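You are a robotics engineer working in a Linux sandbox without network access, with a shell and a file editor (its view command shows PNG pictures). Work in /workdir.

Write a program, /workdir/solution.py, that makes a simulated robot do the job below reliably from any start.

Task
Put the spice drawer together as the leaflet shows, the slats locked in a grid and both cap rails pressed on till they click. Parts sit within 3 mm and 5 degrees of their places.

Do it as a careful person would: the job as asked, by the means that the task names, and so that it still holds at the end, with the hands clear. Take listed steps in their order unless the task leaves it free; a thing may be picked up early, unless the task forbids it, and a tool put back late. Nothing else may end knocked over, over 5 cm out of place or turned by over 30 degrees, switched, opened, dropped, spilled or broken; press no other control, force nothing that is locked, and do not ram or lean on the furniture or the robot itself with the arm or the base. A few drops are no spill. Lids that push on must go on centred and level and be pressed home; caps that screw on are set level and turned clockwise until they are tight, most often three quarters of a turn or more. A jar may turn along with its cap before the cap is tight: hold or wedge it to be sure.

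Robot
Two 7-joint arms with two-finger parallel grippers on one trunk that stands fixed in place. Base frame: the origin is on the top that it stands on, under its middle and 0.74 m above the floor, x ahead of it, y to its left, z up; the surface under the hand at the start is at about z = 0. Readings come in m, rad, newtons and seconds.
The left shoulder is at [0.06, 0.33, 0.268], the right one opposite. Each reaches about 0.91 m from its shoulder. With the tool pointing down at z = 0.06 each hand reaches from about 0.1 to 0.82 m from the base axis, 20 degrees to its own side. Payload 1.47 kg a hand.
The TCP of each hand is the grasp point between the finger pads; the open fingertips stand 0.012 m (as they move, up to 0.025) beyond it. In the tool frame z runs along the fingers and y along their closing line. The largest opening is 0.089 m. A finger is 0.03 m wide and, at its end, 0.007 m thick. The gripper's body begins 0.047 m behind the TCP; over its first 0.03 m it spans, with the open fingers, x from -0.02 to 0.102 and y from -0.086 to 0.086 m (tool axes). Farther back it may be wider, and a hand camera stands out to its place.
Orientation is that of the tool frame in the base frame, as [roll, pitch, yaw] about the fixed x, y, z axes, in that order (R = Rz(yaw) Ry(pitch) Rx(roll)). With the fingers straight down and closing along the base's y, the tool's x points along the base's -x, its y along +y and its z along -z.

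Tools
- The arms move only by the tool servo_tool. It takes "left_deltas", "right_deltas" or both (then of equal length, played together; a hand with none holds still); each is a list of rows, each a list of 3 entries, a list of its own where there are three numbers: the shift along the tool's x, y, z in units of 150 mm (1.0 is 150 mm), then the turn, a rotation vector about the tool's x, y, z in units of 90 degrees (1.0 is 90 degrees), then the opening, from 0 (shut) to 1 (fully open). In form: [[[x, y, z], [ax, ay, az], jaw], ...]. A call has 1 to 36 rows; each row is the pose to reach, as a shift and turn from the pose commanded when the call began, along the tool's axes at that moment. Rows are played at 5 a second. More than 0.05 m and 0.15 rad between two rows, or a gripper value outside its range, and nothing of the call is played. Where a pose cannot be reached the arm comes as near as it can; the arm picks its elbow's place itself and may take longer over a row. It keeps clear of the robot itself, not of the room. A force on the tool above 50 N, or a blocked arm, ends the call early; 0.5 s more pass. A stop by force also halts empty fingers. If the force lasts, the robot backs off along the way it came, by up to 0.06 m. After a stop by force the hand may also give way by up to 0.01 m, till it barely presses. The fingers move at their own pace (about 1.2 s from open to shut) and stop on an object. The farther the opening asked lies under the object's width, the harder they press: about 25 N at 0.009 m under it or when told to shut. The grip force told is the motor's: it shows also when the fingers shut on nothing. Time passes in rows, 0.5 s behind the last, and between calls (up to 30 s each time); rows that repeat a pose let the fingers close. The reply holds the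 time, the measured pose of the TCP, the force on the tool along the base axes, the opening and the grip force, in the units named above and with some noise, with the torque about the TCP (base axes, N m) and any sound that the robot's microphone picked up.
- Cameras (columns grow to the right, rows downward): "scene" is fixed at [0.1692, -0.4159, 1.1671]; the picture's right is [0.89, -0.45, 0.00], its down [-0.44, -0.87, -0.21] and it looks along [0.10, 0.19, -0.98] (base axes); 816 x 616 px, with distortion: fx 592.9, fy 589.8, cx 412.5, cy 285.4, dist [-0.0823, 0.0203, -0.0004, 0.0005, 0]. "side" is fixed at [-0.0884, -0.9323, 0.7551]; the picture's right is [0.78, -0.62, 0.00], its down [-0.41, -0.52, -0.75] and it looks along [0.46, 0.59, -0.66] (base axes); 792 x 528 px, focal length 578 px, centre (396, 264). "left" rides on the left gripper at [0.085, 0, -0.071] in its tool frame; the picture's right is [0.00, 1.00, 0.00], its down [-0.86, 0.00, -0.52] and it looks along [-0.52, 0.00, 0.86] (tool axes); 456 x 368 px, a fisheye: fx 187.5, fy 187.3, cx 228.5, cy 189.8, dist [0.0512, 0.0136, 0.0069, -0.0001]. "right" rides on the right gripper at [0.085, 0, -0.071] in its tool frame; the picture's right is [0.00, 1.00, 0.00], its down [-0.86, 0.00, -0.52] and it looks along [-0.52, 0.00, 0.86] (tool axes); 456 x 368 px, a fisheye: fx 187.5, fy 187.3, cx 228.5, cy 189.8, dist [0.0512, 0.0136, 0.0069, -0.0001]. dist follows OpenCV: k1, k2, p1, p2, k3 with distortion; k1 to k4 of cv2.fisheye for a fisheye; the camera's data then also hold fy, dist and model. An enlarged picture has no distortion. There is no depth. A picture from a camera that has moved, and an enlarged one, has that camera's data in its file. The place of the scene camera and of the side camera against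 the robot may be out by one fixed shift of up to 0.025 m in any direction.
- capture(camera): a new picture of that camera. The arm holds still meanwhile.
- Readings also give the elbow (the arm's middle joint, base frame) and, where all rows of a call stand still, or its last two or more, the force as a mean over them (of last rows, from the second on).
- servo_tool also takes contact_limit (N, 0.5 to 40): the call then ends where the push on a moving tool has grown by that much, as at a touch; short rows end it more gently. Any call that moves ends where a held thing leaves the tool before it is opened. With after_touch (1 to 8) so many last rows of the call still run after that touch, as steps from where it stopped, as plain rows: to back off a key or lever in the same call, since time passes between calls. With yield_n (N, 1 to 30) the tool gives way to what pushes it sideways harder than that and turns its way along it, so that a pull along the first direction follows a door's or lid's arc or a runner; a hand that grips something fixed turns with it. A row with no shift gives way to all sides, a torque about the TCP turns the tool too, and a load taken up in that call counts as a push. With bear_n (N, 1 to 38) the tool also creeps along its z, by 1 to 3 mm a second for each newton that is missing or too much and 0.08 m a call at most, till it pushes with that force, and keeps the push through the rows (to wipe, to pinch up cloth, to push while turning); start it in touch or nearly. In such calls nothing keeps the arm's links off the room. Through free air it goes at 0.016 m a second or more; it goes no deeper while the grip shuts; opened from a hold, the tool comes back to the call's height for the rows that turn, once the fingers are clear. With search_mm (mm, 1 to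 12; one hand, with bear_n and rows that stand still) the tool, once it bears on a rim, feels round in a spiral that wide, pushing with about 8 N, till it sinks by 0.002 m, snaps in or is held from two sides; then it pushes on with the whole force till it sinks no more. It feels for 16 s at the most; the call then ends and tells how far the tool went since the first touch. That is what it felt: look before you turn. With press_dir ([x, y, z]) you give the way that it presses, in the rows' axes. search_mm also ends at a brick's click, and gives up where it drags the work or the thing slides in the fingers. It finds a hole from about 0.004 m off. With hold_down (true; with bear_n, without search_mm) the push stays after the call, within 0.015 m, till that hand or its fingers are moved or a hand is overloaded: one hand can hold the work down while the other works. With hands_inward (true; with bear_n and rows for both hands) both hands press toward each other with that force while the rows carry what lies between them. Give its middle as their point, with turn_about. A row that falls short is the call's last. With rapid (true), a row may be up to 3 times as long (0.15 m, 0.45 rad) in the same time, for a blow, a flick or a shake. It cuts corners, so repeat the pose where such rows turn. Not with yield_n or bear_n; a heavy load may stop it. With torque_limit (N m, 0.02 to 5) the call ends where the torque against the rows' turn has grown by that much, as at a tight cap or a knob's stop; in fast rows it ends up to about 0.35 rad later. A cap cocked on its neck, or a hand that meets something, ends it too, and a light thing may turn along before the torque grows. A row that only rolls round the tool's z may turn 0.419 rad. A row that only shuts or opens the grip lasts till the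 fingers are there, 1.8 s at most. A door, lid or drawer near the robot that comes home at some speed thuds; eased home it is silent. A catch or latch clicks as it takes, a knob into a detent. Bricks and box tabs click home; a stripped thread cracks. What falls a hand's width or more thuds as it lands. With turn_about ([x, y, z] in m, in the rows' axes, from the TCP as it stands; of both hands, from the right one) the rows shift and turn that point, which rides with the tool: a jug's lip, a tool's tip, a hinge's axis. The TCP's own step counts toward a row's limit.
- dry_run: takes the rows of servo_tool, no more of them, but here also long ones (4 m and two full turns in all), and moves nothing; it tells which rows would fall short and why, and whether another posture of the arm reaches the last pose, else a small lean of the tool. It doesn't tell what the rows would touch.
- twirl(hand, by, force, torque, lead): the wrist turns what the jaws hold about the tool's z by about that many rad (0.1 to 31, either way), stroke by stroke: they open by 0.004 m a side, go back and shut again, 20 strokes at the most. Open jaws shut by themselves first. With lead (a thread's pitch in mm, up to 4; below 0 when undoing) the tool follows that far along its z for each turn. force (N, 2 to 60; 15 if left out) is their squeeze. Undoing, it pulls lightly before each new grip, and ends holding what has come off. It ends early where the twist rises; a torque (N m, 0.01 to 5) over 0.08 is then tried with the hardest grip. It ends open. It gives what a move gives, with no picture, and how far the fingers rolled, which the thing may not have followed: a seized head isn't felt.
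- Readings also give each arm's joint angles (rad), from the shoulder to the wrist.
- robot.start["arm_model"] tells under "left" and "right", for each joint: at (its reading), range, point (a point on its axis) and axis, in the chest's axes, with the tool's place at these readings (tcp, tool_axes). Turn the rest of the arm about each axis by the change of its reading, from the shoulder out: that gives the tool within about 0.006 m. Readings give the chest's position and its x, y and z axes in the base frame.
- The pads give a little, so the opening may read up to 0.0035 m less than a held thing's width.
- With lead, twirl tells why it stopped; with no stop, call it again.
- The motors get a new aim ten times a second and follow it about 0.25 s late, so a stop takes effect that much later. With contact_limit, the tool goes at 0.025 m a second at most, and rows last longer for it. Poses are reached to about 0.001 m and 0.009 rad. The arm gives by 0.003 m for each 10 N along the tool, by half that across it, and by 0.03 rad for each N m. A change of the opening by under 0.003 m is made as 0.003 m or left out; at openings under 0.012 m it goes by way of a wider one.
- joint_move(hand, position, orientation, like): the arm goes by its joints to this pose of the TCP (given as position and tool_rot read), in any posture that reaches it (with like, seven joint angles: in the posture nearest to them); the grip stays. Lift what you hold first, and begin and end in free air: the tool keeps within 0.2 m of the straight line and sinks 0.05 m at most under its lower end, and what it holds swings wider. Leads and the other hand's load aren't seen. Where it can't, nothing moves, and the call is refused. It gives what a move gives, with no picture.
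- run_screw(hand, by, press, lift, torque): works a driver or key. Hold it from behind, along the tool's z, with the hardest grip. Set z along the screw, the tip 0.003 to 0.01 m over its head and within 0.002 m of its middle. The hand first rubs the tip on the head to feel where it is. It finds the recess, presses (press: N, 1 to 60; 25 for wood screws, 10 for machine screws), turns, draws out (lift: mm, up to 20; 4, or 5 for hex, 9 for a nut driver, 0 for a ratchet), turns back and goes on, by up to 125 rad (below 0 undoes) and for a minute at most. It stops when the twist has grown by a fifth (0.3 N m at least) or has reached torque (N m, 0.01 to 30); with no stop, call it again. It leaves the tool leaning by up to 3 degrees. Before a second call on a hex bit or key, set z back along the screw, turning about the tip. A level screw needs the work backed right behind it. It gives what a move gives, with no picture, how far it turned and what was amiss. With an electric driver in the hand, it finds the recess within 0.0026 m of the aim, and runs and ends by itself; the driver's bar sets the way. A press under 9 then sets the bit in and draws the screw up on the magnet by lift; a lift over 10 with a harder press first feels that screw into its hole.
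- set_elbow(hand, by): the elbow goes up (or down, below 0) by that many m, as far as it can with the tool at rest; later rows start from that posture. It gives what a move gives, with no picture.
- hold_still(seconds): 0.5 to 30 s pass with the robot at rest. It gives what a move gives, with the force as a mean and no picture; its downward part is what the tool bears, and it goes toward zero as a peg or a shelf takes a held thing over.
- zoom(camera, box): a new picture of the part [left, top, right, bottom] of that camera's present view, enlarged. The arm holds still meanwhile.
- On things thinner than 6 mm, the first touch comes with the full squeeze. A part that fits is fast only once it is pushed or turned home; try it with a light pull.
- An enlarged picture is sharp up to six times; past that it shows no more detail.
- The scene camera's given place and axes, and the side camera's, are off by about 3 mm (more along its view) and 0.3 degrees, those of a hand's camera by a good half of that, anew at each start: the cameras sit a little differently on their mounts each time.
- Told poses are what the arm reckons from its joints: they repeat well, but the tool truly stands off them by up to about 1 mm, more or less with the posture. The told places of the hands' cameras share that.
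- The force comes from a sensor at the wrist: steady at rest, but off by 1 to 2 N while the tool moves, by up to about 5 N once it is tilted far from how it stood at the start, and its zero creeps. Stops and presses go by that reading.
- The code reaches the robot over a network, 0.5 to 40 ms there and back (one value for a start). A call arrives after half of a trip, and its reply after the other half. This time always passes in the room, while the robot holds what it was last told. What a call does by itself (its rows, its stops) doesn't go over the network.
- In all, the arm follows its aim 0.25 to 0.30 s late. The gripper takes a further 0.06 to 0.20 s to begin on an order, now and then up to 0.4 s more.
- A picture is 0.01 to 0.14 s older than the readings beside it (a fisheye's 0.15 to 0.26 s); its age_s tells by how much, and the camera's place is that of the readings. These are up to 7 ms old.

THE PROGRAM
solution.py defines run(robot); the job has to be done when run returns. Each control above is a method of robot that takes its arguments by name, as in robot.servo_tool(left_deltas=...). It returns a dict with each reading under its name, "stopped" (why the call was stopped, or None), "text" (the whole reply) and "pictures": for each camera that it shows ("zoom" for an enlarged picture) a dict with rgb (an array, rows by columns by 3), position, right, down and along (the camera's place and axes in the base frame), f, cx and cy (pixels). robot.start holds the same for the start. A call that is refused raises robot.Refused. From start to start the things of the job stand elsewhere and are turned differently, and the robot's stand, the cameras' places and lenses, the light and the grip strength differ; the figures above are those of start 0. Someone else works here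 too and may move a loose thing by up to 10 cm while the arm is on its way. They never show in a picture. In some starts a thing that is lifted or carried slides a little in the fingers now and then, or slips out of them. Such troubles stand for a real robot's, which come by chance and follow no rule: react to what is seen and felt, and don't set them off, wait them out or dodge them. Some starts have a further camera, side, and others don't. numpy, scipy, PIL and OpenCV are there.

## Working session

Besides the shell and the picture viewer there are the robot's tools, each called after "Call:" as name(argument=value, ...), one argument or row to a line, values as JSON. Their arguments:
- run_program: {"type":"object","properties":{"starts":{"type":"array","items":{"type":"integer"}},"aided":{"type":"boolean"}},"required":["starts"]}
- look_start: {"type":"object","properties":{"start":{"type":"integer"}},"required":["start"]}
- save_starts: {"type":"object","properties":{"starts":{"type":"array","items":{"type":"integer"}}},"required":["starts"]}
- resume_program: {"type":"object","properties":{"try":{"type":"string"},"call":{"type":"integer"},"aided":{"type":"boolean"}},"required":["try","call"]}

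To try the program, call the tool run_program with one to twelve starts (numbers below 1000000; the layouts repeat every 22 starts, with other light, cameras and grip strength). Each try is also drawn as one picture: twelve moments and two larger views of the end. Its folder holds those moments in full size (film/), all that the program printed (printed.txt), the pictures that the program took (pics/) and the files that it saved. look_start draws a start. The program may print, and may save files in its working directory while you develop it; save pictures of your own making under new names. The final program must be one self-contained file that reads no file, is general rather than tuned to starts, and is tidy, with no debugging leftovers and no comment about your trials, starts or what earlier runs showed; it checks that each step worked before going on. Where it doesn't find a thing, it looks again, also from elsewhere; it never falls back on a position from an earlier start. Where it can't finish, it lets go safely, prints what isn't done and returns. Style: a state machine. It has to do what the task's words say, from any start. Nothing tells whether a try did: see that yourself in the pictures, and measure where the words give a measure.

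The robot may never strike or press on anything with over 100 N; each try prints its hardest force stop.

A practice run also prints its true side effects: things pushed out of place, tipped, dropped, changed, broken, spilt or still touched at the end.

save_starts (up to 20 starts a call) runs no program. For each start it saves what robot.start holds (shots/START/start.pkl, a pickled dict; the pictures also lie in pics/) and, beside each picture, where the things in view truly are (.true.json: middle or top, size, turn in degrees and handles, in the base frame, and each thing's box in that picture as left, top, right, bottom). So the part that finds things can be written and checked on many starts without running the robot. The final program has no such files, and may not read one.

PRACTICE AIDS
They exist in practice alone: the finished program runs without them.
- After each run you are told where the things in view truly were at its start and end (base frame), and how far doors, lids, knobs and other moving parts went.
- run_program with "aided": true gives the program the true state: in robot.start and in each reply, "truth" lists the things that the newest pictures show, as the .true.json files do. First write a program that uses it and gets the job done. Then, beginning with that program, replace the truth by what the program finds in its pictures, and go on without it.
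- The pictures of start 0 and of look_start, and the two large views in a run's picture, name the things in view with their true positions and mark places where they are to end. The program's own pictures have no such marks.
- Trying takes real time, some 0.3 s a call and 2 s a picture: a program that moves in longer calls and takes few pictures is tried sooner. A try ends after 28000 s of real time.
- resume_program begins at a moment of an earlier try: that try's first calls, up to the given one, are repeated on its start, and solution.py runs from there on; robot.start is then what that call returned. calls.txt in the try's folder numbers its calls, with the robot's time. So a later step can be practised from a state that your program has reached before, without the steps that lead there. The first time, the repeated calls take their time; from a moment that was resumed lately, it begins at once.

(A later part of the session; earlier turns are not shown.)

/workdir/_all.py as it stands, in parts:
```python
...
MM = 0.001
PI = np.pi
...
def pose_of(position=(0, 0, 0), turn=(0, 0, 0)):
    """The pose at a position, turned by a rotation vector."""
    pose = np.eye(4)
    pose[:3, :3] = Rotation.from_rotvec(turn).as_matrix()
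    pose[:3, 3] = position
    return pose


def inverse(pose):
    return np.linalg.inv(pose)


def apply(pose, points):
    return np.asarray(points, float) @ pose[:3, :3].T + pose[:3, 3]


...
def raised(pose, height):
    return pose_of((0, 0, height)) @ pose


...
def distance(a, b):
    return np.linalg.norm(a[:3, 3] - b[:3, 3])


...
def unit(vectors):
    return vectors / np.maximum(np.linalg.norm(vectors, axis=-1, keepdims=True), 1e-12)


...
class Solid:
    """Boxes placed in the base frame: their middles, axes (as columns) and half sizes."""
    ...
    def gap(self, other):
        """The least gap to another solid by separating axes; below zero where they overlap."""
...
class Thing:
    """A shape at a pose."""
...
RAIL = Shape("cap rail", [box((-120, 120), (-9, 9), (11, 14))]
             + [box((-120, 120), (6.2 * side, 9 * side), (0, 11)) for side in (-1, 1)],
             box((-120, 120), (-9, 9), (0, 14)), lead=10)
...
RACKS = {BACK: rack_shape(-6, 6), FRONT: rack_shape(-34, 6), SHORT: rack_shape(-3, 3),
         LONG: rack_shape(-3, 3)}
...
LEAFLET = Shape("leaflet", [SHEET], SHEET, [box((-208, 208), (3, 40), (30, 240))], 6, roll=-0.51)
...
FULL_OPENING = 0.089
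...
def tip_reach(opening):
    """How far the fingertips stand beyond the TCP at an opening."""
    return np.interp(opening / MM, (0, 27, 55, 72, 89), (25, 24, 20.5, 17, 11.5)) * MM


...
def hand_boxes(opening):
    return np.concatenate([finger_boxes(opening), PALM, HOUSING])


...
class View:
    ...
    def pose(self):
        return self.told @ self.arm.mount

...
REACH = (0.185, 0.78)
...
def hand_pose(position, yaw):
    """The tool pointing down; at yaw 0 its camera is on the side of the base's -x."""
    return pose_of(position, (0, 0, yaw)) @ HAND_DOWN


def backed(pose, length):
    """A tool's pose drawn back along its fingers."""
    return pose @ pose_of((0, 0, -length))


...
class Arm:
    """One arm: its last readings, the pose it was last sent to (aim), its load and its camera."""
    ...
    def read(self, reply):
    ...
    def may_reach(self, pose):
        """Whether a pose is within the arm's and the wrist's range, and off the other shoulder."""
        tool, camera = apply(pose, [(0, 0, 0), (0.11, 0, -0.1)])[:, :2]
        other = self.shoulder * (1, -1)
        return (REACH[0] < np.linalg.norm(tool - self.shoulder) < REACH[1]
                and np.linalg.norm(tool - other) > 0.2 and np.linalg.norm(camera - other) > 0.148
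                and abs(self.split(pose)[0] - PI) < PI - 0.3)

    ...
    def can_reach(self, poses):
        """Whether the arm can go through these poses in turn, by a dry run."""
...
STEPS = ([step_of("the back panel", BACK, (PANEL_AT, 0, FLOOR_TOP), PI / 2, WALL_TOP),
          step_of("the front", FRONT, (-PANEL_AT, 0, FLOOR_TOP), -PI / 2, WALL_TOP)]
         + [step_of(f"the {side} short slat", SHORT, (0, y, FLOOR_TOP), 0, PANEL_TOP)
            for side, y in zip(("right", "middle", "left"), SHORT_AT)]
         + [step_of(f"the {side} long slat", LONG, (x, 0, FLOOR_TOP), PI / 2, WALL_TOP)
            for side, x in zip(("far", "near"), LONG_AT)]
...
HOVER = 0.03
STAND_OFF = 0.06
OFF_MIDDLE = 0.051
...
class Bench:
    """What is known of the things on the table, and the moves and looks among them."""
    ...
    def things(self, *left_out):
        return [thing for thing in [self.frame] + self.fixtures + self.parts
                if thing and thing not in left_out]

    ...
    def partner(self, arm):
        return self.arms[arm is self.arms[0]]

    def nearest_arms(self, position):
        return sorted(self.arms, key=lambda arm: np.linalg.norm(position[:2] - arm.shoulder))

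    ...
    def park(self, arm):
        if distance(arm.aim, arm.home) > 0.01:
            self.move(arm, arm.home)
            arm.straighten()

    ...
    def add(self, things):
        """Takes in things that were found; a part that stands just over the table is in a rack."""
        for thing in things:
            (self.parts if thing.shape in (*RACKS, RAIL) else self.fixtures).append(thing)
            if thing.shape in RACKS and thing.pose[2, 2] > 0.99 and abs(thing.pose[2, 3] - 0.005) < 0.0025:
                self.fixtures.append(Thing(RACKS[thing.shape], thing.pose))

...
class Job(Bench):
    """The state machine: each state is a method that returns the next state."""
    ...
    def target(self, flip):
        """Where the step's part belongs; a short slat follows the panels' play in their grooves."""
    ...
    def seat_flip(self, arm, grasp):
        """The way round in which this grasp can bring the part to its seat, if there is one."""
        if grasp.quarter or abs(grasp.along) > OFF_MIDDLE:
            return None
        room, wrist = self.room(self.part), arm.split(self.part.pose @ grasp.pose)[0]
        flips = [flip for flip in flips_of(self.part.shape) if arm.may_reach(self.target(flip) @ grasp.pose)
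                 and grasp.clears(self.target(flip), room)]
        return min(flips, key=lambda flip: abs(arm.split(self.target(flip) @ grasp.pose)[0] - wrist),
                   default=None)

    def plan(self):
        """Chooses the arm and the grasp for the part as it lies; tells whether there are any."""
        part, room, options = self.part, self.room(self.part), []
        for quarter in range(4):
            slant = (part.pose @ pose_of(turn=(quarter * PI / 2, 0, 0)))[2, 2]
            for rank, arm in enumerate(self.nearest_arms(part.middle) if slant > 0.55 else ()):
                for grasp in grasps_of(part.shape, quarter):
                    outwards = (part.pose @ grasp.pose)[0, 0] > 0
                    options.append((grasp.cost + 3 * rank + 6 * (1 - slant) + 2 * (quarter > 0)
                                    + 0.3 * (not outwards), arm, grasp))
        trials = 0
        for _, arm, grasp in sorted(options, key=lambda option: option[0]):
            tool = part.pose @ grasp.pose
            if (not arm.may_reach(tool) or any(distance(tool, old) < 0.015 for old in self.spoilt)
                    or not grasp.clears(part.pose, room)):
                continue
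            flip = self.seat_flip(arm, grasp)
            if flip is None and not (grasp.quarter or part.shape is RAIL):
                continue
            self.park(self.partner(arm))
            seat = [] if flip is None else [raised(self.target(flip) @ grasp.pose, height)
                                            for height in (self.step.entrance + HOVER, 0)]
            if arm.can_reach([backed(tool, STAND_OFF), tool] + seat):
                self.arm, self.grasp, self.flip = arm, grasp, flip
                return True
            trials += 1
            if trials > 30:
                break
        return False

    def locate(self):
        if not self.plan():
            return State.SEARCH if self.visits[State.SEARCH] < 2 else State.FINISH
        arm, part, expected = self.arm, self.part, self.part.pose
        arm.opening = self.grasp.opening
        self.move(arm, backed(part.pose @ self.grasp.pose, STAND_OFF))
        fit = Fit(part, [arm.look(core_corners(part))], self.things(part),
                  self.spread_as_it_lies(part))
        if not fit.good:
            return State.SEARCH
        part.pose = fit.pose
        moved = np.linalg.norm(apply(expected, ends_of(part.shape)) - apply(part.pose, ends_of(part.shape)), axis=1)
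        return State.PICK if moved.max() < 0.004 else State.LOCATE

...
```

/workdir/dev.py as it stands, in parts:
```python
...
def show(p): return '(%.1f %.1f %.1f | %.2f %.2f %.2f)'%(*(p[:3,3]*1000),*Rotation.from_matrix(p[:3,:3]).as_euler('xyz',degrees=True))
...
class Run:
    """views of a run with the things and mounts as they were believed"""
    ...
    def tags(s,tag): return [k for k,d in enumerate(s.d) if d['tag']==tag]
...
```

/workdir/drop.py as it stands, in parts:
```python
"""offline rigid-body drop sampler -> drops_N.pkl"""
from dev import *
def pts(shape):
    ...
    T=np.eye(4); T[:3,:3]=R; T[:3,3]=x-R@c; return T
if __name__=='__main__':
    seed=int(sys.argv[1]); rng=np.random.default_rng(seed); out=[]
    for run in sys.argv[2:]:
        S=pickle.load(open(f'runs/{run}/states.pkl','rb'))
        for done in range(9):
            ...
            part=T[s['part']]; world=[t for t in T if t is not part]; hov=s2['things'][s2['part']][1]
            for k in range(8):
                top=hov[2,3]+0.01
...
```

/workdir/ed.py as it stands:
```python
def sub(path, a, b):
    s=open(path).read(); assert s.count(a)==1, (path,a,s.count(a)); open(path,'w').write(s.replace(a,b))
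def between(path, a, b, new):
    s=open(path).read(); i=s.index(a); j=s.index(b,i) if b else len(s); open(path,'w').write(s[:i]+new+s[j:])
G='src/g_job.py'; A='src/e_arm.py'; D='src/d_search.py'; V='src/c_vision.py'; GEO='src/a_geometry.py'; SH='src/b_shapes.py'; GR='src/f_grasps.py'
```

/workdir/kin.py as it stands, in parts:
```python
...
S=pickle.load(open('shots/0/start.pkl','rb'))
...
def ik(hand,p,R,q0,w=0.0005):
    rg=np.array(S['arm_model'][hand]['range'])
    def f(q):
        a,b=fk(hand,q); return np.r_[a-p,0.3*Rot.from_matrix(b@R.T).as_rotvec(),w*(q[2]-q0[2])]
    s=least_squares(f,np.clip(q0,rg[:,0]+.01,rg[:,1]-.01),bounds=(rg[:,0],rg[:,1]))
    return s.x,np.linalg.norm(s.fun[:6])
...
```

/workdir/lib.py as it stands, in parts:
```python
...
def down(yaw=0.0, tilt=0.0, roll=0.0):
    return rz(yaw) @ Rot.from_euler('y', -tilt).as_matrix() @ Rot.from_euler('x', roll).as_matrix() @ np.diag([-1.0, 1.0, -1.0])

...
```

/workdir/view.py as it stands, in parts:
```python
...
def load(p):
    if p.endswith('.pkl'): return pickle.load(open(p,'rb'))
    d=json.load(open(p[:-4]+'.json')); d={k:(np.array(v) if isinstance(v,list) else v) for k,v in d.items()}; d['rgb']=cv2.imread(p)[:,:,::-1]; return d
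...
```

```bash
cd /workdir && python - <<'E'
s=open('drop.py').read()
a=s.index("        S=pickle.load"); b=s.index("            for k in range(8)")
s=s[:a]+'''        for done,(T,part,hov) in enumerate(stages(run)):
            world=[t for t in T if t is not part]
'''+s[b:]
s=s.replace("if __name__","""def stages(run):
    r=Run('runs/'+run); out=[]; seen=set()
    for k in r.tags('align'):
        if r.d[k-1]['tag']!='locate': continue
        T=r.things(k-1); U=r.things(k); i=int(np.argmax([distance(a.pose,b.pose) for a,b in zip(T,U)]))
        if i not in seen: seen.add(i); out.append((T,T[i],U[i].pose))
    return out
if __name__""")
open('drop.py','w').write(s)
E
(time python drop.py 1 017_start24 017_start15 > /tmp/o1 & python drop.py 2 017_start26 017_start28 > /tmp/o2; wait); head -72 /tmp/o1 | cut -d' ' -f2- | awk 'NR%2'
```

```text
0 0 back panel (335.3 18.7 21.3 | 50.76 0.06 -179.94)
0 2 back panel (330.5 23.9 5.1 | 0.06 0.09 -179.93)
0 4 back panel (381.4 -170.4 57.2 | -92.49 -17.41 102.37)
0 6 back panel (332.2 9.3 26.4 | -36.34 0.07 -179.93)
1 0 front (326.9 -507.6 11.7 | -63.19 -0.12 0.08)
1 2 front (325.2 -506.4 11.0 | -61.33 -0.00 -0.14)
1 4 front (238.9 -223.1 55.9 | -4.58 -20.44 -73.30)
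1 6 front (260.7 -363.8 114.7 | 98.22 10.87 -46.22)
2 0 short slat (331.0 77.0 4.3 | 0.17 -0.05 0.04)
2 2 short slat (332.7 76.8 4.3 | 0.01 -0.04 0.03)
2 4 short slat (322.3 -189.0 80.5 | 89.93 -0.22 -9.08)
2 6 short slat (320.5 23.7 16.9 | 27.98 -8.81 -4.95)
3 0 short slat (329.6 124.5 4.8 | -0.41 -0.10 0.07)
3 2 short slat (322.0 121.3 22.2 | -60.39 -0.13 -0.04)
3 4 short slat (326.3 -136.7 55.4 | -17.86 -14.30 2.91)
3 6 short slat (325.7 -56.0 56.1 | 21.36 -13.93 -2.12)
4 0 short slat (333.5 172.5 25.5 | -90.52 0.21 -0.20)
4 2 short slat (334.3 172.3 25.4 | -90.51 0.21 0.16)
4 4 short slat (323.3 108.1 25.9 | -90.28 -0.09 2.72)
4 6 short slat (306.1 45.9 26.1 | 90.05 -0.11 6.33)
5 0 long slat (333.0 -387.3 3.6 | -0.13 -0.11 -180.00)
5 2 long slat (329.3 -387.5 18.8 | -8.00 4.32 178.97)
5 4 long slat (335.9 -283.4 90.5 | 93.60 -2.99 -140.72)
5 6 long slat (345.1 -187.3 75.7 | -90.01 -7.81 -88.18)
6 0 long slat (331.6 -436.3 25.6 | 89.69 -0.12 -1.39)
6 2 long slat (325.2 -435.4 3.7 | -0.13 0.01 -0.21)
6 4 long slat (309.1 -299.1 91.6 | 86.44 4.13 49.41)
6 6 long slat (309.0 -293.2 86.1 | -84.78 10.40 38.49)
7 0 cap rail (252.8 -636.7 -0.0 | 0.00 0.00 156.61)
7 2 cap rail (254.3 -636.3 -0.0 | 0.00 0.00 157.55)
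7 4 cap rail (279.2 -439.8 22.1 | 1.66 0.90 166.89)
7 6 cap rail (269.7 -561.0 -0.0 | 0.00 0.00 177.79)
8 0 cap rail (261.9 308.4 -0.0 | -0.00 0.00 -4.07)
8 2 cap rail (259.4 301.8 -0.0 | -0.00 0.00 -21.47)
8 4 cap rail (274.2 208.0 12.3 | -0.04 -5.91 -7.25)
8 6 cap rail (305.1 -17.6 15.9 | 179.75 -0.01 -4.22)
real	2m18.028s
user	2m13.330s
sys	0m3.634s
```

```bash
cd /workdir && cat kin.py | head -60; cat > t17.py <<'E'
from dev import *
import drop, dev
class FR:
    Refused=KeyError
    start=pickle.load(open('shots/0/start.pkl','rb'))
Arm.can_reach=lambda s,p: True
Bench.park=lambda s,a: None
def jobs(seed):
    D=pickle.load(open(f'drops_{seed}.pkl','rb')); cur=None
    for run,done,k,q in D:
        if run!=cur: st=drop.stages(run); cur=run
        T,part,hov=st[done]; j=Job(FR); j.frame=T[0]; j.part=Thing(part.shape,q); T=[j.part if t is part else t for t in T]
        j.parts=[t for t in T[1:] if t.shape in (*RACKS,RAIL)]; j.fixtures=[t for t in T[1:] if t not in j.parts]
        j.steps=STEPS[done:]
        for s in STEPS[:done]:
            p=min((t for t in j.parts if t.shape is s.shape and t is not j.part),key=lambda t:distance(t.pose,j.frame.pose@s.seat)); j.fitted[p]=inverse(j.frame.pose)@p.pose
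        j.part.pose=raised(q,0.0005)
        yield (run,done,k),j
if __name__=='__main__':
    from collections import defaultdict
    C=defaultdict(Counter)
    for key,j in jobs(sys.argv[1]):
        t0=time.time(); ok=j.plan()
        kind='NONE' if not ok else 'q%d%s%s'%(j.grasp.quarter,'' if j.flip is not None or j.grasp.quarter else 'r','x' if getattr(j.grasp,'odd',0) else '')
        C[j.part.shape.name+(' lift' if key[2]<4 else ' carry')][kind]+=1
        if not ok or '-v' in sys.argv: print(key,j.part.shape.name,show(j.part.pose),kind,'%.0fs'%(time.time()-t0),flush=True)
    for k,c in C.items(): print(k,dict(c))
E
sed -i 's/^from dev import \*$/from dev import */' drop.py; python - <<'E'
from ed import *
sub(G,'''            if flip is None and not (grasp.quarter or part.shape is RAIL):
                continue
''','')
sub(G,'''                                    + 0.3 * (not outwards), arm, grasp))''','''                                    + 0.3 * (not outwards) + 4 * (not quarter and abs(grasp.along) > OFF_MIDDLE),
                                    arm, grasp))''')
E
(time python t17.py 1 > /tmp/o1 & python t17.py 2 > /tmp/o2; wait); cat /tmp/o1; tail -10 /tmp/o2
```

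```text
import pickle, numpy as np
from scipy.spatial.transform import Rotation as Rot
from scipy.optimize import least_squares
from lib import down
S=pickle.load(open('shots/0/start.pkl','rb'))
def fk(hand,q,pts=False):
    m=S['arm_model'][hand]; R=np.eye(3); t=np.zeros(3); P=[]
    for a,p,d in zip(m['axis'],m['point'],np.array(q)-m['at']):
        a=np.array(a)/np.linalg.norm(a); r=Rot.from_rotvec(a*d).as_matrix(); p=np.array(p)
        P.append(R@p+t+[0,0,0.268])
        t=t+R@(p-r@p); R=R@r
    out=R@m['tcp']+t+[0,0,0.268], R@np.array(m['tool_axes']).T
    return out+(np.array(P),) if pts else out
def ik(hand,p,R,q0,w=0.0005):
    rg=np.array(S['arm_model'][hand]['range'])
    def f(q):
        a,b=fk(hand,q); return np.r_[a-p,0.3*Rot.from_matrix(b@R.T).as_rotvec(),w*(q[2]-q0[2])]
    s=least_squares(f,np.clip(q0,rg[:,0]+.01,rg[:,1]-.01),bounds=(rg[:,0],rg[:,1]))
    return s.x,np.linalg.norm(s.fun[:6])
if __name__=='__main__':
    np.set_printoptions(precision=3,suppress=True,linewidth=150)
    print(fk('right',[-0.134,-0.855,0.04,2.658,0.031,1.339,-0.113]))
    print(fk('right',[-0.244,-1.89,0.166,3.163,0.234,1.571,-0.236]))
    for z in (0.08,0.1,0.13,0.16,0.19,0.22,0.26):
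        for p in ([0.2,-0.18,z],[0.315,-0.32,z],[0.26,-0.33,z]):
            q,e=ik('right',np.array(p),down(np.pi/2),np.array([0.5,-0.8,0,2.7,0,1.3,2.])); print(p,q,round(e,4))
    for p in ([0.33,-0.48,0.1],[0.33,-0.385,0.06],[0.315,-0.32,0.1],[0.2,-0.18,0.1]):
        q,e=ik('left',np.array(p),down(np.pi),np.array([1,0.8,0,1,0,1.3,1.])); print('L',p,q,round(e,4))
('017_start24', 0, 1) back panel (320.4 31.4 25.3 | -72.29 0.13 -179.94) NONE 3s
('017_start24', 0, 3) back panel (330.2 31.2 25.2 | -71.67 0.08 -179.94) NONE 3s
('017_start24', 2, 1) short slat (326.4 73.3 22.3 | -60.81 -0.06 0.06) NONE 1s
('017_start24', 2, 6) short slat (320.5 23.7 17.4 | 27.98 -8.81 -4.95) NONE 2s
('017_start24', 3, 2) short slat (322.0 121.3 22.7 | -60.39 -0.13 -0.04) NONE 1s
('017_start24', 3, 3) short slat (330.9 121.3 22.7 | -60.44 -0.09 -0.04) NONE 1s
('017_start24', 4, 6) short slat (306.1 45.9 26.6 | 90.05 -0.11 6.33) NONE 1s
('017_start24', 5, 1) long slat (337.4 -383.5 21.6 | -61.19 -0.14 -179.96) NONE 1s
('017_start24', 5, 3) long slat (327.4 -375.3 35.2 | 124.03 0.00 -177.79) NONE 3s
('017_start24', 6, 1) long slat (327.0 -427.9 25.1 | -89.97 0.07 -0.24) NONE 1s
('017_start24', 7, 5) cap rail (305.7 -350.0 16.0 | 168.45 0.00 -179.82) NONE 2s
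('017_start24', 7, 7) cap rail (304.4 -348.7 9.5 | -90.00 0.00 -179.69) NONE 2s
('017_start24', 8, 5) cap rail (314.0 -63.4 77.8 | -0.09 -0.26 0.73) NONE 2s
('017_start24', 8, 6) cap rail (305.1 -17.6 16.4 | 179.75 -0.01 -4.22) NONE 3s
('017_start15', 0, 0) back panel (332.5 32.5 25.4 | -74.28 0.13 179.90) NONE 3s
('017_start15', 0, 3) back panel (329.3 32.5 25.4 | -74.49 0.15 179.90) NONE 3s
('017_start15', 0, 5) back panel (331.0 32.6 25.4 | -74.54 0.14 179.90) NONE 3s
('017_start15', 2, 2) short slat (325.4 74.8 22.0 | -59.38 -0.20 -0.14) NONE 2s
('017_start15', 3, 5) short slat (314.0 10.6 34.2 | -122.83 0.04 179.87) NONE 2s
('017_start15', 3, 7) short slat (323.8 -34.7 5.0 | 57.11 0.03 179.87) NONE 2s
('017_start15', 5, 1) long slat (331.3 -372.6 33.1 | 121.41 0.01 179.82) NONE 1s
('017_start15', 5, 3) long slat (329.9 -382.1 22.6 | -61.17 0.17 179.89) NONE 1s
('017_start15', 5, 6) long slat (331.0 -372.6 33.1 | 121.40 0.01 179.82) NONE 1s
('017_start15', 5, 7) long slat (332.1 -372.6 33.1 | 121.41 0.01 179.82) NONE 1s
back panel lift {'q0r': 1, 'NONE': 4, 'q0': 2, 'q1': 1}
back panel carry {'q1': 4, 'q0r': 1, 'q0': 1, 'NONE': 1, 'q3': 1}
front lift {'q1': 4, 'q0': 2, 'q3': 2}
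front carry {'q0': 2, 'q1': 2, 'q3': 4}
short slat lift {'q0': 12, 'NONE': 4, 'q1': 5, 'q3': 2, 'q2': 1}
short slat carry {'q3': 10, 'NONE': 4, 'q0': 7, 'q1': 1, 'q0r': 1, 'q2': 1}
long slat lift {'q0': 8, 'NONE': 5, 'q3': 3}
long slat carry {'q3': 10, 'q1': 4, 'NONE': 2}
cap rail lift {'q0': 16}
cap rail carry {'q0': 9, 'NONE': 4, 'q1': 1, 'q0r': 2}
back panel lift {'q0r': 3, 'NONE': 4, 'q0': 1}
back panel carry {'q1': 2, 'NONE': 4, 'q3': 2}
front lift {'q3': 4, 'q0': 2, 'q1': 2}
front carry {'q1': 5, 'q0': 2, 'q3': 1}
short slat lift {'NONE': 2, 'q0': 10, 'q1': 7, 'q3': 5}
short slat carry {'NONE': 9, 'q1': 3, 'q0': 7, 'q3': 4, 'q2': 1}
long slat lift {'NONE': 3, 'q0': 7, 'q1': 2, 'q3': 4}
long slat carry {'q1': 5, 'q3': 4, 'q2': 2, 'NONE': 3, 'q0r': 1, 'q0': 1}
cap rail lift {'q0': 16}
cap rail carry {'q2': 2, 'q0': 8, 'NONE': 3, 'q1': 1, 'q0r': 1, 'q3': 1}
real	1m2.284s
user	1m1.508s
sys	0m0.136s
```

```bash
cd /workdir && cat > src/f_grasps.py <<'E'


# ---------------------------------------------------------------- grasps

SLANTS = sorted(itertools.product((0, 0.22, -0.22, 0.44, -0.44), (0, 0.45, -0.45)),
                key=lambda slant: abs(slant[0]) + 0.6 * abs(slant[1]))


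class Grasp(NamedTuple):
    """The tool's pose in a part's axes. quarter counts right angles round the part's length from
    the grasp that comes from its top; along is the distance from its middle; slant is how far
    the tool is tilted from square, round the part's length and along it."""
    pose: np.ndarray
    width: float
    opening: float
    quarter: int
    along: float
    slant: tuple
    cost: float

    def clears(self, pose, solid):
        """Whether the hand keeps off a solid, open and shut, when the part is at this pose."""
        tool = pose @ self.pose
        return (Solid((backed(tool, 2 * MM), hand_boxes(self.opening))).gap(solid) > 2 * MM
                and Solid((tool, hand_boxes(self.width))).gap(solid) > 0.7 * MM)


@cache
def grasps_of(shape, quarter, slant=(0, 0)):
    """The grasps of a shape from one side, the best first."""
    turn, solid, grasps = pose_of(turn=(quarter * PI / 2, 0, 0)), Solid((np.eye(4), shape.boxes)), []
    skew, step = abs(slant[0]), 0.01 if any(slant) else 0.005
    for handle in shape.handles:
        low, high = np.sort(apply(inverse(turn), handle), axis=0)
        _, across, depth = high - low
        reach = (high[0] - 4 * MM) // step if high[0] > 0.02 else 0
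        bites = [bite * MM for bite in (26, 19, 14, 11.5, 8, 4.7) if bite * MM < depth + 0.008]
        for yaw, along, (shallow, bite) in itertools.product(
                (0, PI), np.arange(-reach, reach + 1) * step, enumerate(bites[:5])):
            held = min(bite, depth)
            width = across * np.cos(skew) + held * np.sin(skew)
            beyond = bite - held / 2 + across / 2 * np.sin(skew)
            pose = (turn @ pose_of((along, (low[1] + high[1]) / 2, high[2] - held / 2), (*slant, 0))
                    @ hand_pose((0, 0, tip_reach(width) - beyond), yaw))
            if along * slant[1] < 0 or Solid((pose, hand_boxes(width + 4 * MM))).gap(solid) < 1.5 * MM:
                continue
            off = abs(abs(along) - shape.aside) / 2 if quarter else abs(along * np.cos(yaw) + shape.lead)
            grasps += [Grasp(pose, width, min(width + spare * MM, FULL_OPENING), quarter, along, slant,
                             off / 0.02 + 0.6 * shallow + 0.5 * narrow)
                       for narrow, spare in enumerate((24, 12, 6)) if width + 6 * MM < FULL_OPENING]
    return sorted(grasps, key=lambda grasp: grasp.cost)
E
python - <<'E'
from ed import *
between(G,"    def plan(self):","    def locate(self):",'''    def options(self):
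        """The arms and grasps that may take the part as it lies: square ones first, the best first."""
        part, room = self.part, self.room(self.part)
        for slant in SLANTS:
            options = []
            for quarter in range(4):
                steep = (part.pose @ pose_of(turn=(quarter * PI / 2, 0, 0)) @ pose_of(turn=(*slant, 0)))[2, 2]
                for grasp in grasps_of(part.shape, quarter, slant) if steep > 0.55 else ():
                    detour = 2 if quarter else 4 * (abs(grasp.along) > OFF_MIDDLE)
                    inwards = (part.pose @ grasp.pose)[0, 0] < 0
                    options += [(grasp.cost + 3 * rank + 6 * (1 - steep) + detour + 0.3 * inwards, arm, grasp)
                                for rank, arm in enumerate(self.nearest_arms(part.middle))]
            for _, arm, grasp in sorted(options, key=lambda option: option[0]):
                tool = part.pose @ grasp.pose
                if (grasp.clears(part.pose, room) and arm.may_reach(tool)
                        and all(distance(tool, old) > 0.015 for old in self.spoilt)):
                    yield arm, grasp

    def plan(self):
        """Chooses the arm and the grasp for the part as it lies; tells whether there are any."""
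        for arm, grasp in itertools.islice(self.options(), 40):
            tool, flip = self.part.pose @ grasp.pose, self.seat_flip(arm, grasp)
            seat = [] if flip is None else [raised(self.target(flip) @ grasp.pose, height)
                                            for height in (self.step.entrance + HOVER, 0)]
            self.park(self.partner(arm))
            if arm.can_reach([backed(tool, STAND_OFF), tool] + seat):
                self.arm, self.grasp, self.flip = arm, grasp, flip
                return True
        return False

''')
sub(G,"        if grasp.quarter or abs(grasp.along) > OFF_MIDDLE:","        if grasp.quarter or any(grasp.slant) or abs(grasp.along) > OFF_MIDDLE:")
E
sed -i "s/'x' if getattr(j.grasp,'odd',0) else ''/'x%.1f,%.1f'%j.grasp.slant if any(j.grasp.slant) else ''/" t17.py
(time python t17.py 1 > /tmp/o1 & python t17.py 2 > /tmp/o2; wait); cat /tmp/o1 /tmp/o2
```

```text
('017_start24', 2, 1) short slat (326.4 73.3 22.3 | -60.81 -0.06 0.06) NONE 6s
('017_start24', 3, 2) short slat (322.0 121.3 22.7 | -60.39 -0.13 -0.04) NONE 4s
('017_start24', 3, 3) short slat (330.9 121.3 22.7 | -60.44 -0.09 -0.04) NONE 4s
('017_start24', 4, 6) short slat (306.1 45.9 26.6 | 90.05 -0.11 6.33) NONE 4s
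('017_start24', 5, 1) long slat (337.4 -383.5 21.6 | -61.19 -0.14 -179.96) NONE 8s
('017_start24', 5, 3) long slat (327.4 -375.3 35.2 | 124.03 0.00 -177.79) NONE 11s
('017_start24', 7, 5) cap rail (305.7 -350.0 16.0 | 168.45 0.00 -179.82) NONE 8s
('017_start24', 7, 7) cap rail (304.4 -348.7 9.5 | -90.00 0.00 -179.69) NONE 7s
('017_start24', 8, 5) cap rail (314.0 -63.4 77.8 | -0.09 -0.26 0.73) NONE 6s
('017_start24', 8, 6) cap rail (305.1 -17.6 16.4 | 179.75 -0.01 -4.22) NONE 6s
('017_start15', 2, 2) short slat (325.4 74.8 22.0 | -59.38 -0.20 -0.14) NONE 5s
('017_start15', 5, 1) long slat (331.3 -372.6 33.1 | 121.41 0.01 179.82) NONE 8s
('017_start15', 5, 3) long slat (329.9 -382.1 22.6 | -61.17 0.17 179.89) NONE 7s
('017_start15', 5, 6) long slat (331.0 -372.6 33.1 | 121.40 0.01 179.82) NONE 8s
('017_start15', 5, 7) long slat (332.1 -372.6 33.1 | 121.41 0.01 179.82) NONE 8s
back panel lift {'q3': 1, 'q1x0.0,-0.5': 1, 'q0': 2, 'q1': 4}
back panel carry {'q1': 6, 'q0': 1, 'q3': 1}
front lift {'q1': 4, 'q0': 2, 'q3': 2}
front carry {'q0': 2, 'q1': 2, 'q3': 4}
short slat lift {'q0': 12, 'NONE': 4, 'q1': 5, 'q3': 2, 'q2': 1}
short slat carry {'q3': 10, 'q0rx-0.2,0.0': 2, 'q0': 7, 'q1': 1, 'NONE': 1, 'q2x-0.2,0.0': 1, 'q0r': 1, 'q2': 1}
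long slat lift {'q0': 8, 'NONE': 4, 'q3': 3, 'q1x0.2,0.0': 1}
long slat carry {'q3': 10, 'q1': 4, 'NONE': 2}
cap rail lift {'q0': 16}
cap rail carry {'q0': 9, 'NONE': 4, 'q1': 1, 'q0r': 2}
('017_start26', 2, 0) short slat (340.7 75.2 21.5 | 61.79 -0.32 -179.82) NONE 6s
('017_start26', 2, 5) short slat (325.0 -22.4 2.5 | 0.27 -0.00 179.09) NONE 5s
('017_start26', 2, 7) short slat (315.7 39.8 26.6 | -89.95 0.01 178.38) NONE 4s
('017_start26', 5, 0) long slat (330.9 -372.4 30.5 | -118.05 0.00 0.22) NONE 9s
('017_start26', 5, 3) long slat (333.5 -381.5 21.0 | 63.55 -0.03 0.19) NONE 8s
('017_start28', 0, 4) back panel (321.0 -13.1 3.7 | -12.25 -0.00 178.62) NONE 6s
('017_start28', 0, 7) back panel (316.6 -6.3 2.5 | -19.98 0.00 179.66) NONE 4s
('017_start28', 3, 1) short slat (318.9 115.1 26.5 | 89.46 -0.29 178.48) NONE 4s
('017_start28', 5, 1) long slat (324.8 -381.2 22.4 | -62.34 0.20 179.67) NONE 7s
('017_start28', 5, 4) long slat (329.5 -371.4 33.0 | 121.17 0.02 179.35) NONE 8s
('017_start28', 5, 5) long slat (333.3 -325.9 5.0 | -58.44 0.00 179.80) NONE 7s
('017_start28', 6, 7) long slat (324.5 -394.5 25.7 | -89.55 -0.23 6.38) NONE 5s
('017_start28', 8, 4) cap rail (325.7 -19.6 11.5 | -90.00 0.00 178.80) NONE 7s
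('017_start28', 8, 5) cap rail (319.8 -13.1 2.2 | 9.30 -0.14 -179.39) NONE 8s
back panel lift {'q3': 1, 'q1': 4, 'q0r': 2, 'q0': 1}
back panel carry {'q1': 3, 'q3': 3, 'NONE': 2}
front lift {'q3': 4, 'q0': 2, 'q1': 2}
front carry {'q1': 5, 'q0': 2, 'q3': 1}
short slat lift {'NONE': 2, 'q0': 10, 'q1': 7, 'q3': 5}
short slat carry {'q2x-0.2,0.0': 3, 'NONE': 2, 'q1': 3, 'q0': 7, 'q1x0.2,0.0': 2, 'q3': 4, 'q2': 1, 'q3x0.4,0.0': 1, 'q0rx0.2,0.0': 1}
long slat lift {'NONE': 3, 'q0': 7, 'q1': 2, 'q3': 4}
long slat carry {'q1': 5, 'q3': 4, 'q2': 2, 'NONE': 3, 'q0r': 1, 'q0': 1}
cap rail lift {'q0': 16}
cap rail carry {'q2': 2, 'q0': 8, 'q0r': 2, 'q1': 1, 'NONE': 2, 'q3': 1}
real	2m11.139s
user	2m9.785s
sys	0m0.143s
```

```bash
cd /workdir && python - <<'E'
from ed import *
sub(G,"    def options(self):","    def options(self, pose):")
sub(G,'''        """The arms and grasps that may take the part as it lies: square ones first, the best first."""
        part, room = self.part, self.room(self.part)
''','''        """The arms and grasps that may take the part at a pose: square ones first, the best first."""
        part, room = Thing(self.part.shape, pose), self.room(self.part)
''')
sub(G,"islice(self.options(), 40)","islice(self.options(self.part.pose), 40)")
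sub(G,"    def locate(self):",'''    def pushes(self):
        """The ways to push the part lengthwise till it can be gripped: the arm, the fingertips'
        first pose, beside one of the part's ends, and their shift."""
        part, room, whole = self.part, self.room(self.part), self.room(None)
        snug = min(Solid(part.placed).gap(room), 0) - 2 * MM
        for length, side in itertools.product((0.03, 0.045, 0.06, 0.08), (-1, 1)):
            way = -side * unit(part.pose[:3, 0] * (1, 1, 0))
            shifts = [pose_of(share * length * way) for share in (0.3, 0.6, 1)]
            if (any(Solid((shift @ part.pose, part.shape.boxes)).gap(room) < snug for shift in shifts)
                    or not any(self.options(shifts[-1] @ part.pose))):
                continue
            for lean, share, turn in itertools.product((0, 0.25, 0.45), (0.5, 0.25, 0.75, 0, 1), (PI / 2, -PI / 2)):
                spot = (side * part.shape.high[0], part.shape.core[:, 1].mean(), share * part.shape.core[1, 2])
                spot = apply(part.pose, spot) - 0.02 * way
                spot[2] = max(spot[2] - 0.008, 0.003 + 0.007 * lean)
                tips = (pose_of(spot, (0, 0, np.arctan2(way[1], way[0]))) @ pose_of(turn=(0, lean, 0))
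                        @ hand_pose((0, 0, tip_reach(0)), turn))
                if (all(Solid((raised(tips, height), hand_boxes(0))).gap(whole) > 2 * MM for height in (0, 0.03))
                        and all(Solid((shift @ tips, hand_boxes(0))).gap(room) > 2 * MM for shift in shifts)):
                    yield from ((arm, tips, shifts[-1]) for arm in self.nearest_arms(spot) if arm.may_reach(tips))

    def locate(self):''')
sub(A,'''        tool, camera = apply(pose, [(0, 0, 0), (0.11, 0, -0.1)])[:, :2]
        other = self.shoulder * (1, -1)
        return (REACH[0] < np.linalg.norm(tool - self.shoulder) < REACH[1]''','''        tool, camera, wrist = apply(pose, [(0, 0, 0), (0.11, 0, -0.1), (0, 0, -0.2)])[:, :2]
        other = self.shoulder * (1, -1)
        return (REACH[0] < np.linalg.norm(wrist - self.shoulder) < REACH[1]''')
s=open('t17.py').read()
s=s.replace("        C[j.part","""        if not ok:
            p=next(j.pushes(),None)
            if p: kind='push'; ok=True
            elif sum(t.shape is j.part.shape and t not in j.fitted for t in j.parts)>1: kind='other'
        C[j.part""").replace("    from collections import defaultdict","    from collections import defaultdict\n    if '-n' in sys.argv: dev.SLANTS=[(0,0)]")
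open('t17.py','w').write(s)
E
(time python t17.py 1 -n > /tmp/o1 & python t17.py 2 -n > /tmp/o2; wait); cat /tmp/o1 /tmp/o2; python - <<'E'
from kin import *
for lean in (0,0.25,0.45):
  for r in (0.11,0.13,0.15,0.17,0.19):
    R=Rot.from_rotvec([0,lean,0]).as_matrix()@down(np.pi/2); q,e=ik('right',np.array([0.06+r,-0.36,0.045]),R,np.array([0.0,-0.8,0,2.7,0,1.3,1.5])); print(lean,r,np.round(q,2),round(e,4))
print(S['arm_model']['right']['range'])
E
```

```text
('017_start24', 5, 1) long slat (337.4 -383.5 21.6 | -61.19 -0.14 -179.96) other 7s
('017_start24', 6, 1) long slat (327.0 -427.9 25.1 | -89.97 0.07 -0.24) NONE 7s
('017_start24', 7, 5) cap rail (305.7 -350.0 16.0 | 168.45 0.00 -179.82) other 19s
('017_start24', 7, 7) cap rail (304.4 -348.7 9.5 | -90.00 0.00 -179.69) other 19s
('017_start24', 8, 5) cap rail (314.0 -63.4 77.8 | -0.09 -0.26 0.73) NONE 7s
('017_start24', 8, 6) cap rail (305.1 -17.6 16.4 | 179.75 -0.01 -4.22) NONE 11s
('017_start15', 3, 5) short slat (314.0 10.6 34.2 | -122.83 0.04 179.87) other 6s
('017_start15', 3, 7) short slat (323.8 -34.7 5.0 | 57.11 0.03 179.87) other 7s
('017_start15', 5, 1) long slat (331.3 -372.6 33.1 | 121.41 0.01 179.82) other 6s
('017_start15', 5, 3) long slat (329.9 -382.1 22.6 | -61.17 0.17 179.89) other 10s
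('017_start15', 5, 6) long slat (331.0 -372.6 33.1 | 121.40 0.01 179.82) other 6s
('017_start15', 5, 7) long slat (332.1 -372.6 33.1 | 121.41 0.01 179.82) other 6s
back panel lift {'q3': 1, 'push': 1, 'q0': 2, 'q1': 4}
back panel carry {'q1': 6, 'q0': 1, 'q3': 1}
front lift {'q1': 4, 'q0': 2, 'q3': 2}
front carry {'q0': 2, 'q1': 2, 'q3': 4}
short slat lift {'q0': 12, 'push': 4, 'q1': 5, 'q3': 2, 'q2': 1}
short slat carry {'q3': 10, 'push': 2, 'q0': 7, 'q1': 1, 'other': 2, 'q0r': 1, 'q2': 1}
long slat lift {'q0': 8, 'other': 3, 'push': 1, 'q3': 3, 'NONE': 1}
long slat carry {'q3': 10, 'q1': 4, 'other': 2}
cap rail lift {'q0': 16}
cap rail carry {'q0': 9, 'other': 2, 'NONE': 2, 'q1': 1, 'q0r': 2}
('017_start26', 2, 5) short slat (325.0 -22.4 2.5 | 0.27 -0.00 179.09) other 13s
('017_start26', 5, 0) long slat (330.9 -372.4 30.5 | -118.05 0.00 0.22) other 2s
('017_start26', 5, 3) long slat (333.5 -381.5 21.0 | 63.55 -0.03 0.19) other 13s
('017_start28', 0, 4) back panel (321.0 -13.1 3.7 | -12.25 -0.00 178.62) NONE 8s
('017_start28', 0, 7) back panel (316.6 -6.3 2.5 | -19.98 0.00 179.66) NONE 8s
('017_start28', 2, 4) short slat (318.3 -65.8 46.8 | 89.59 -20.53 2.16) other 1s
('017_start28', 3, 5) short slat (320.0 11.4 34.6 | -123.30 0.03 179.67) other 6s
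('017_start28', 3, 7) short slat (328.8 11.4 34.6 | -123.31 0.02 179.67) other 6s
('017_start28', 5, 1) long slat (324.8 -381.2 22.4 | -62.34 0.20 179.67) other 9s
('017_start28', 5, 4) long slat (329.5 -371.4 33.0 | 121.17 0.02 179.35) other 6s
('017_start28', 5, 5) long slat (333.3 -325.9 5.0 | -58.44 0.00 179.80) other 6s
('017_start28', 6, 7) long slat (324.5 -394.5 25.7 | -89.55 -0.23 6.38) NONE 7s
('017_start28', 8, 4) cap rail (325.7 -19.6 11.5 | -90.00 0.00 178.80) NONE 3s
('017_start28', 8, 5) cap rail (319.8 -13.1 2.2 | 9.30 -0.14 -179.39) NONE 16s
back panel lift {'q3': 1, 'q1': 4, 'q0r': 2, 'q0': 1}
back panel carry {'q1': 3, 'q3': 3, 'NONE': 2}
front lift {'q3': 4, 'q0': 2, 'q1': 2}
front carry {'q1': 5, 'q0': 2, 'q3': 1}
short slat lift {'push': 2, 'q0': 10, 'q1': 7, 'q3': 5}
short slat carry {'push': 5, 'other': 4, 'q1': 3, 'q0': 7, 'q3': 4, 'q2': 1}
long slat lift {'other': 3, 'q0': 7, 'q1': 2, 'q3': 4}
long slat carry {'q1': 5, 'q3': 4, 'q2': 2, 'other': 2, 'q0r': 1, 'q0': 1, 'NONE': 1}
cap rail lift {'q0': 16}
cap rail carry {'q2': 2, 'q0': 8, 'q0r': 2, 'q1': 1, 'NONE': 2, 'q3': 1}
0 0.11 [ 0.55 -2.02 -1.41  3.16 -1.33  2.08  2.17] 0.0403
0 0.13 [ 0.58 -2.02 -1.46  3.16 -1.41  2.06  2.19] 0.027
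0 0.15 [ 0.6  -2.02 -1.51  3.16 -1.48  2.04  2.2 ] 0.0134
0 0.17 [ 0.61 -1.85 -1.49  3.16 -1.48  1.85  2.2 ] 0.0
0 0.19 [ 0.34 -0.81 -0.86  3.16 -0.87  0.8   1.93] 0.0
0.25 0.11 [ 0.56 -1.45 -1.26  3.16 -1.12  1.65  2.14] 0.0
0.25 0.13 [ 0.29 -0.83 -0.72  3.16 -0.64  1.05  1.83] 0.0
0.25 0.15 [-0.15 -0.59 -0.    3.13 -0.05  0.85  1.46] 0.0
0.25 0.17 [-0.14 -0.48 -0.    3.06 -0.05  0.81  1.47] 0.0
0.25 0.19 [-0.13 -0.38 -0.    2.99 -0.05  0.78  1.48] 0.0
0.45 0.11 [-0.15 -0.51 -0.    3.09 -0.08  1.    1.48] 0.0
0.45 0.13 [-0.14 -0.41 -0.    3.02 -0.07  0.97  1.49] 0.0
0.45 0.15 [-0.13 -0.32 -0.    2.96 -0.07  0.95  1.5 ] 0.0
0.45 0.17 [-0.12 -0.24 -0.    2.89 -0.06  0.94  1.5 ] 0.0
0.45 0.19 [-0.11 -0.18 -0.    2.83 -0.06  0.94  1.51] 0.0
[[-3.05433, 3.05433], [-2.02458, 2.05949], [-3.05433, 3.05433], [-0.05236, 3.15905], [-3.05433, 3.05433], [-1.65806, 3.10669], [-3.05433, 3.05433]]
real	2m33.089s
user	2m31.779s
sys	0m0.156s
```

```bash
cd /workdir && cat > t18.py <<'E'
from t17 import *
dev.SLANTS=[(0,0)]
keys=[eval(k) for k in sys.argv[2:]]
for key,j in jobs(sys.argv[1]):
    if (int(key[0][9:]),*key[1:]) not in keys: continue
    part,room,whole=j.part,j.room(j.part),j.room(None); print(key,part.shape.name,show(part.pose),[show(t.pose) for t in j.fixtures if t.shape is LEAFLET])
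    snug = min(Solid(part.placed).gap(room), 0) - 2 * MM
    for length, side in itertools.product((0.03, 0.045, 0.06, 0.08), (-1, 1)):
        way = -side * unit(part.pose[:3, 0] * (1, 1, 0)); shifts = [pose_of(share * length * way) for share in (0.3, 0.6, 1)]
        g=min(Solid((shift @ part.pose, part.shape.boxes)).gap(room) for shift in shifts); o=next(j.options(shifts[-1]@part.pose),None); best=(-99,)
        for lean, share, turn in itertools.product((0, 0.25, 0.45), (0.5, 0.25, 0.75, 0, 1), (PI / 2, -PI / 2)):
            spot = (side * part.shape.high[0], part.shape.core[:, 1].mean(), share * part.shape.core[1, 2])
            spot = apply(part.pose, spot) - 0.02 * way
            spot[2] = max(spot[2] - 0.008, 0.003 + 0.007 * lean)
            tips = (pose_of(spot, (0, 0, np.arctan2(way[1], way[0]))) @ pose_of(turn=(0, lean, 0)) @ hand_pose((0, 0, tip_reach(0)), turn))
            a=min(Solid((raised(tips, h), hand_boxes(0))).gap(whole) for h in (0, 0.03)); b=min(Solid((s @ tips, hand_boxes(0))).gap(room) for s in shifts); c=any(arm.may_reach(tips) for arm in j.arms)
            best=max(best,(round(min(a,b)*1000+100*c,1),round(a*1000,1),round(b*1000,1),lean,share))
        print('  ',length,np.round(way,1),'free',g>snug,'grasp',o and (o[0].name,o[1].quarter,o[1].along),best)
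E
python t18.py 1 "24,5,1" "24,6,1" "24,7,5" "24,8,6" "15,3,7" | sed 's/np.float64//g'
```

```text
('017_start24', 5, 1) long slat (337.4 -383.5 21.6 | -61.19 -0.14 -179.96) ['(489.1 -238.1 3.8 | -29.55 -0.22 -90.87)']
   0.03 [-1. -0.  0.] free True grasp None ((98.5), (-1.5), (6.3), 0.25, 0.5)
   0.03 [ 1.  0. -0.] free False grasp None ((101.5), (1.5), (18.7), 0.25, 0.25)
   0.045 [-1. -0.  0.] free True grasp None ((98.5), (-1.5), (9.5), 0.25, 0.5)
   0.045 [ 1.  0. -0.] free False grasp None ((101.5), (1.5), (18.7), 0.25, 0.25)
   0.06 [-1. -0.  0.] free True grasp None ((98.5), (-1.5), (9.5), 0.25, 0.5)
   0.06 [ 1.  0. -0.] free False grasp None ((101.5), (1.5), (12.0), 0.25, 0.25)
   0.08 [-1. -0.  0.] free False grasp None ((98.5), (-1.5), (9.5), 0.25, 0.5)
   0.08 [ 1.  0. -0.] free False grasp None ((101.5), (1.5), (3.4), 0.25, 0.5)
('017_start24', 6, 1) long slat (327.0 -427.9 25.1 | -89.97 0.07 -0.24) ['(489.1 -238.1 3.8 | -29.55 -0.22 -90.87)']
   0.03 [ 1. -0. -0.] free True grasp None ((103.7), (3.7), (15.6), 0.25, 0)
   0.03 [-1.  0.  0.] free True grasp None ((103.3), (3.3), (11.1), 0.25, 1)
   0.045 [ 1. -0. -0.] free False grasp None ((103.7), (3.7), (15.6), 0.25, 0)
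   0.045 [-1.  0.  0.] free True grasp None ((103.3), (3.3), (13.3), 0.25, 1)
   0.06 [ 1. -0. -0.] free False grasp None ((103.7), (3.7), (15.6), 0.25, 0.25)
   0.06 [-1.  0.  0.] free True grasp None ((103.3), (3.3), (13.3), 0.25, 1)
   0.08 [ 1. -0. -0.] free False grasp None ((101.9), (3.7), (1.9), 0.25, 0)
   0.08 [-1.  0.  0.] free False grasp None ((100.9), (3.3), (0.9), 0.25, 1)
('017_start24', 7, 5) cap rail (305.7 -350.0 16.0 | 168.45 0.00 -179.82) ['(489.1 -238.1 3.8 | -29.55 -0.22 -90.87)']
   0.03 [-1. -0. -0.] free True grasp None ((98.5), (-1.5), (-1.5), 0.25, 0)
   0.03 [1. 0. 0.] free True grasp None ((87.6), (-12.4), (-12.4), 0.45, 0)
   0.045 [-1. -0. -0.] free True grasp None ((97.8), (-1.5), (-2.2), 0, 0)
   0.045 [1. 0. 0.] free True grasp None ((87.6), (-12.4), (-12.3), 0.45, 0)
   0.06 [-1. -0. -0.] free True grasp None ((97.8), (-2.2), (-2.2), 0.25, 0.25)
   0.06 [1. 0. 0.] free True grasp None ((87.6), (-12.4), (-12.3), 0.45, 0)
   0.08 [-1. -0. -0.] free False grasp None ((97.8), (-2.2), (-2.2), 0.25, 0.25)
   0.08 [1. 0. 0.] free False grasp None ((87.6), (-12.4), (-12.3), 0.45, 0)
('017_start24', 8, 6) cap rail (305.1 -17.6 16.4 | 179.75 -0.01 -4.22) ['(489.1 -238.1 3.8 | -29.55 -0.22 -90.87)']
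   0.03 [ 1.  -0.1  0. ] free True grasp None ((91.1), (-8.9), (-8.9), 0.25, 1)
   0.03 [-1.   0.1 -0. ] free True grasp None ((89.1), (-9.5), (-10.9), 0, 0)
   0.045 [ 1.  -0.1  0. ] free True grasp ('right', 2, (0.115)) ((91.1), (-8.9), (-8.9), 0.25, 1)
   0.045 [-1.   0.1 -0. ] free True grasp ('right', 2, (-0.115)) ((89.6), (-9.5), (-10.4), 0, 0)
   0.06 [ 1.  -0.1  0. ] free True grasp ('right', 2, (0.105)) ((91.1), (-8.9), (-8.9), 0.25, 1)
   0.06 [-1.   0.1 -0. ] free True grasp ('right', 2, (-0.1)) ((89.1), (-9.5), (-10.9), 0, 0)
   0.08 [ 1.  -0.1  0. ] free False grasp ('right', 2, (0.085)) ((91.1), (-8.9), (-8.9), 0.25, 1)
   0.08 [-1.   0.1 -0. ] free True grasp ('right', 2, (-0.08)) ((89.6), (-9.5), (-10.4), 0, 0)
('017_start15', 3, 7) short slat (323.8 -34.7 5.0 | 57.11 0.03 179.87) ['(518.8 -168.1 4.3 | -29.60 0.03 -88.98)']
   0.03 [-1.  0. -0.] free True grasp None ((107.0), (7.0), (12.4), 0, 1)
   0.03 [ 1. -0.  0.] free True grasp None ((107.0), (7.0), (8.9), 0, 1)
   0.045 [-1.  0. -0.] free False grasp None ((103.5), (7.0), (3.5), 0, 1)
   0.045 [ 1. -0.  0.] free True grasp None ((107.0), (7.0), (8.9), 0, 1)
   0.06 [-1.  0. -0.] free False grasp None ((103.5), (7.0), (3.5), 0, 1)
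   0.06 [ 1. -0.  0.] free True grasp None ((103.7), (7.0), (3.7), 0, 1)
   0.08 [-1.  0. -0.] free False grasp None ((103.5), (7.0), (3.5), 0, 1)
   0.08 [ 1. -0.  0.] free True grasp None ((103.7), (7.0), (3.7), 0, 1)
```

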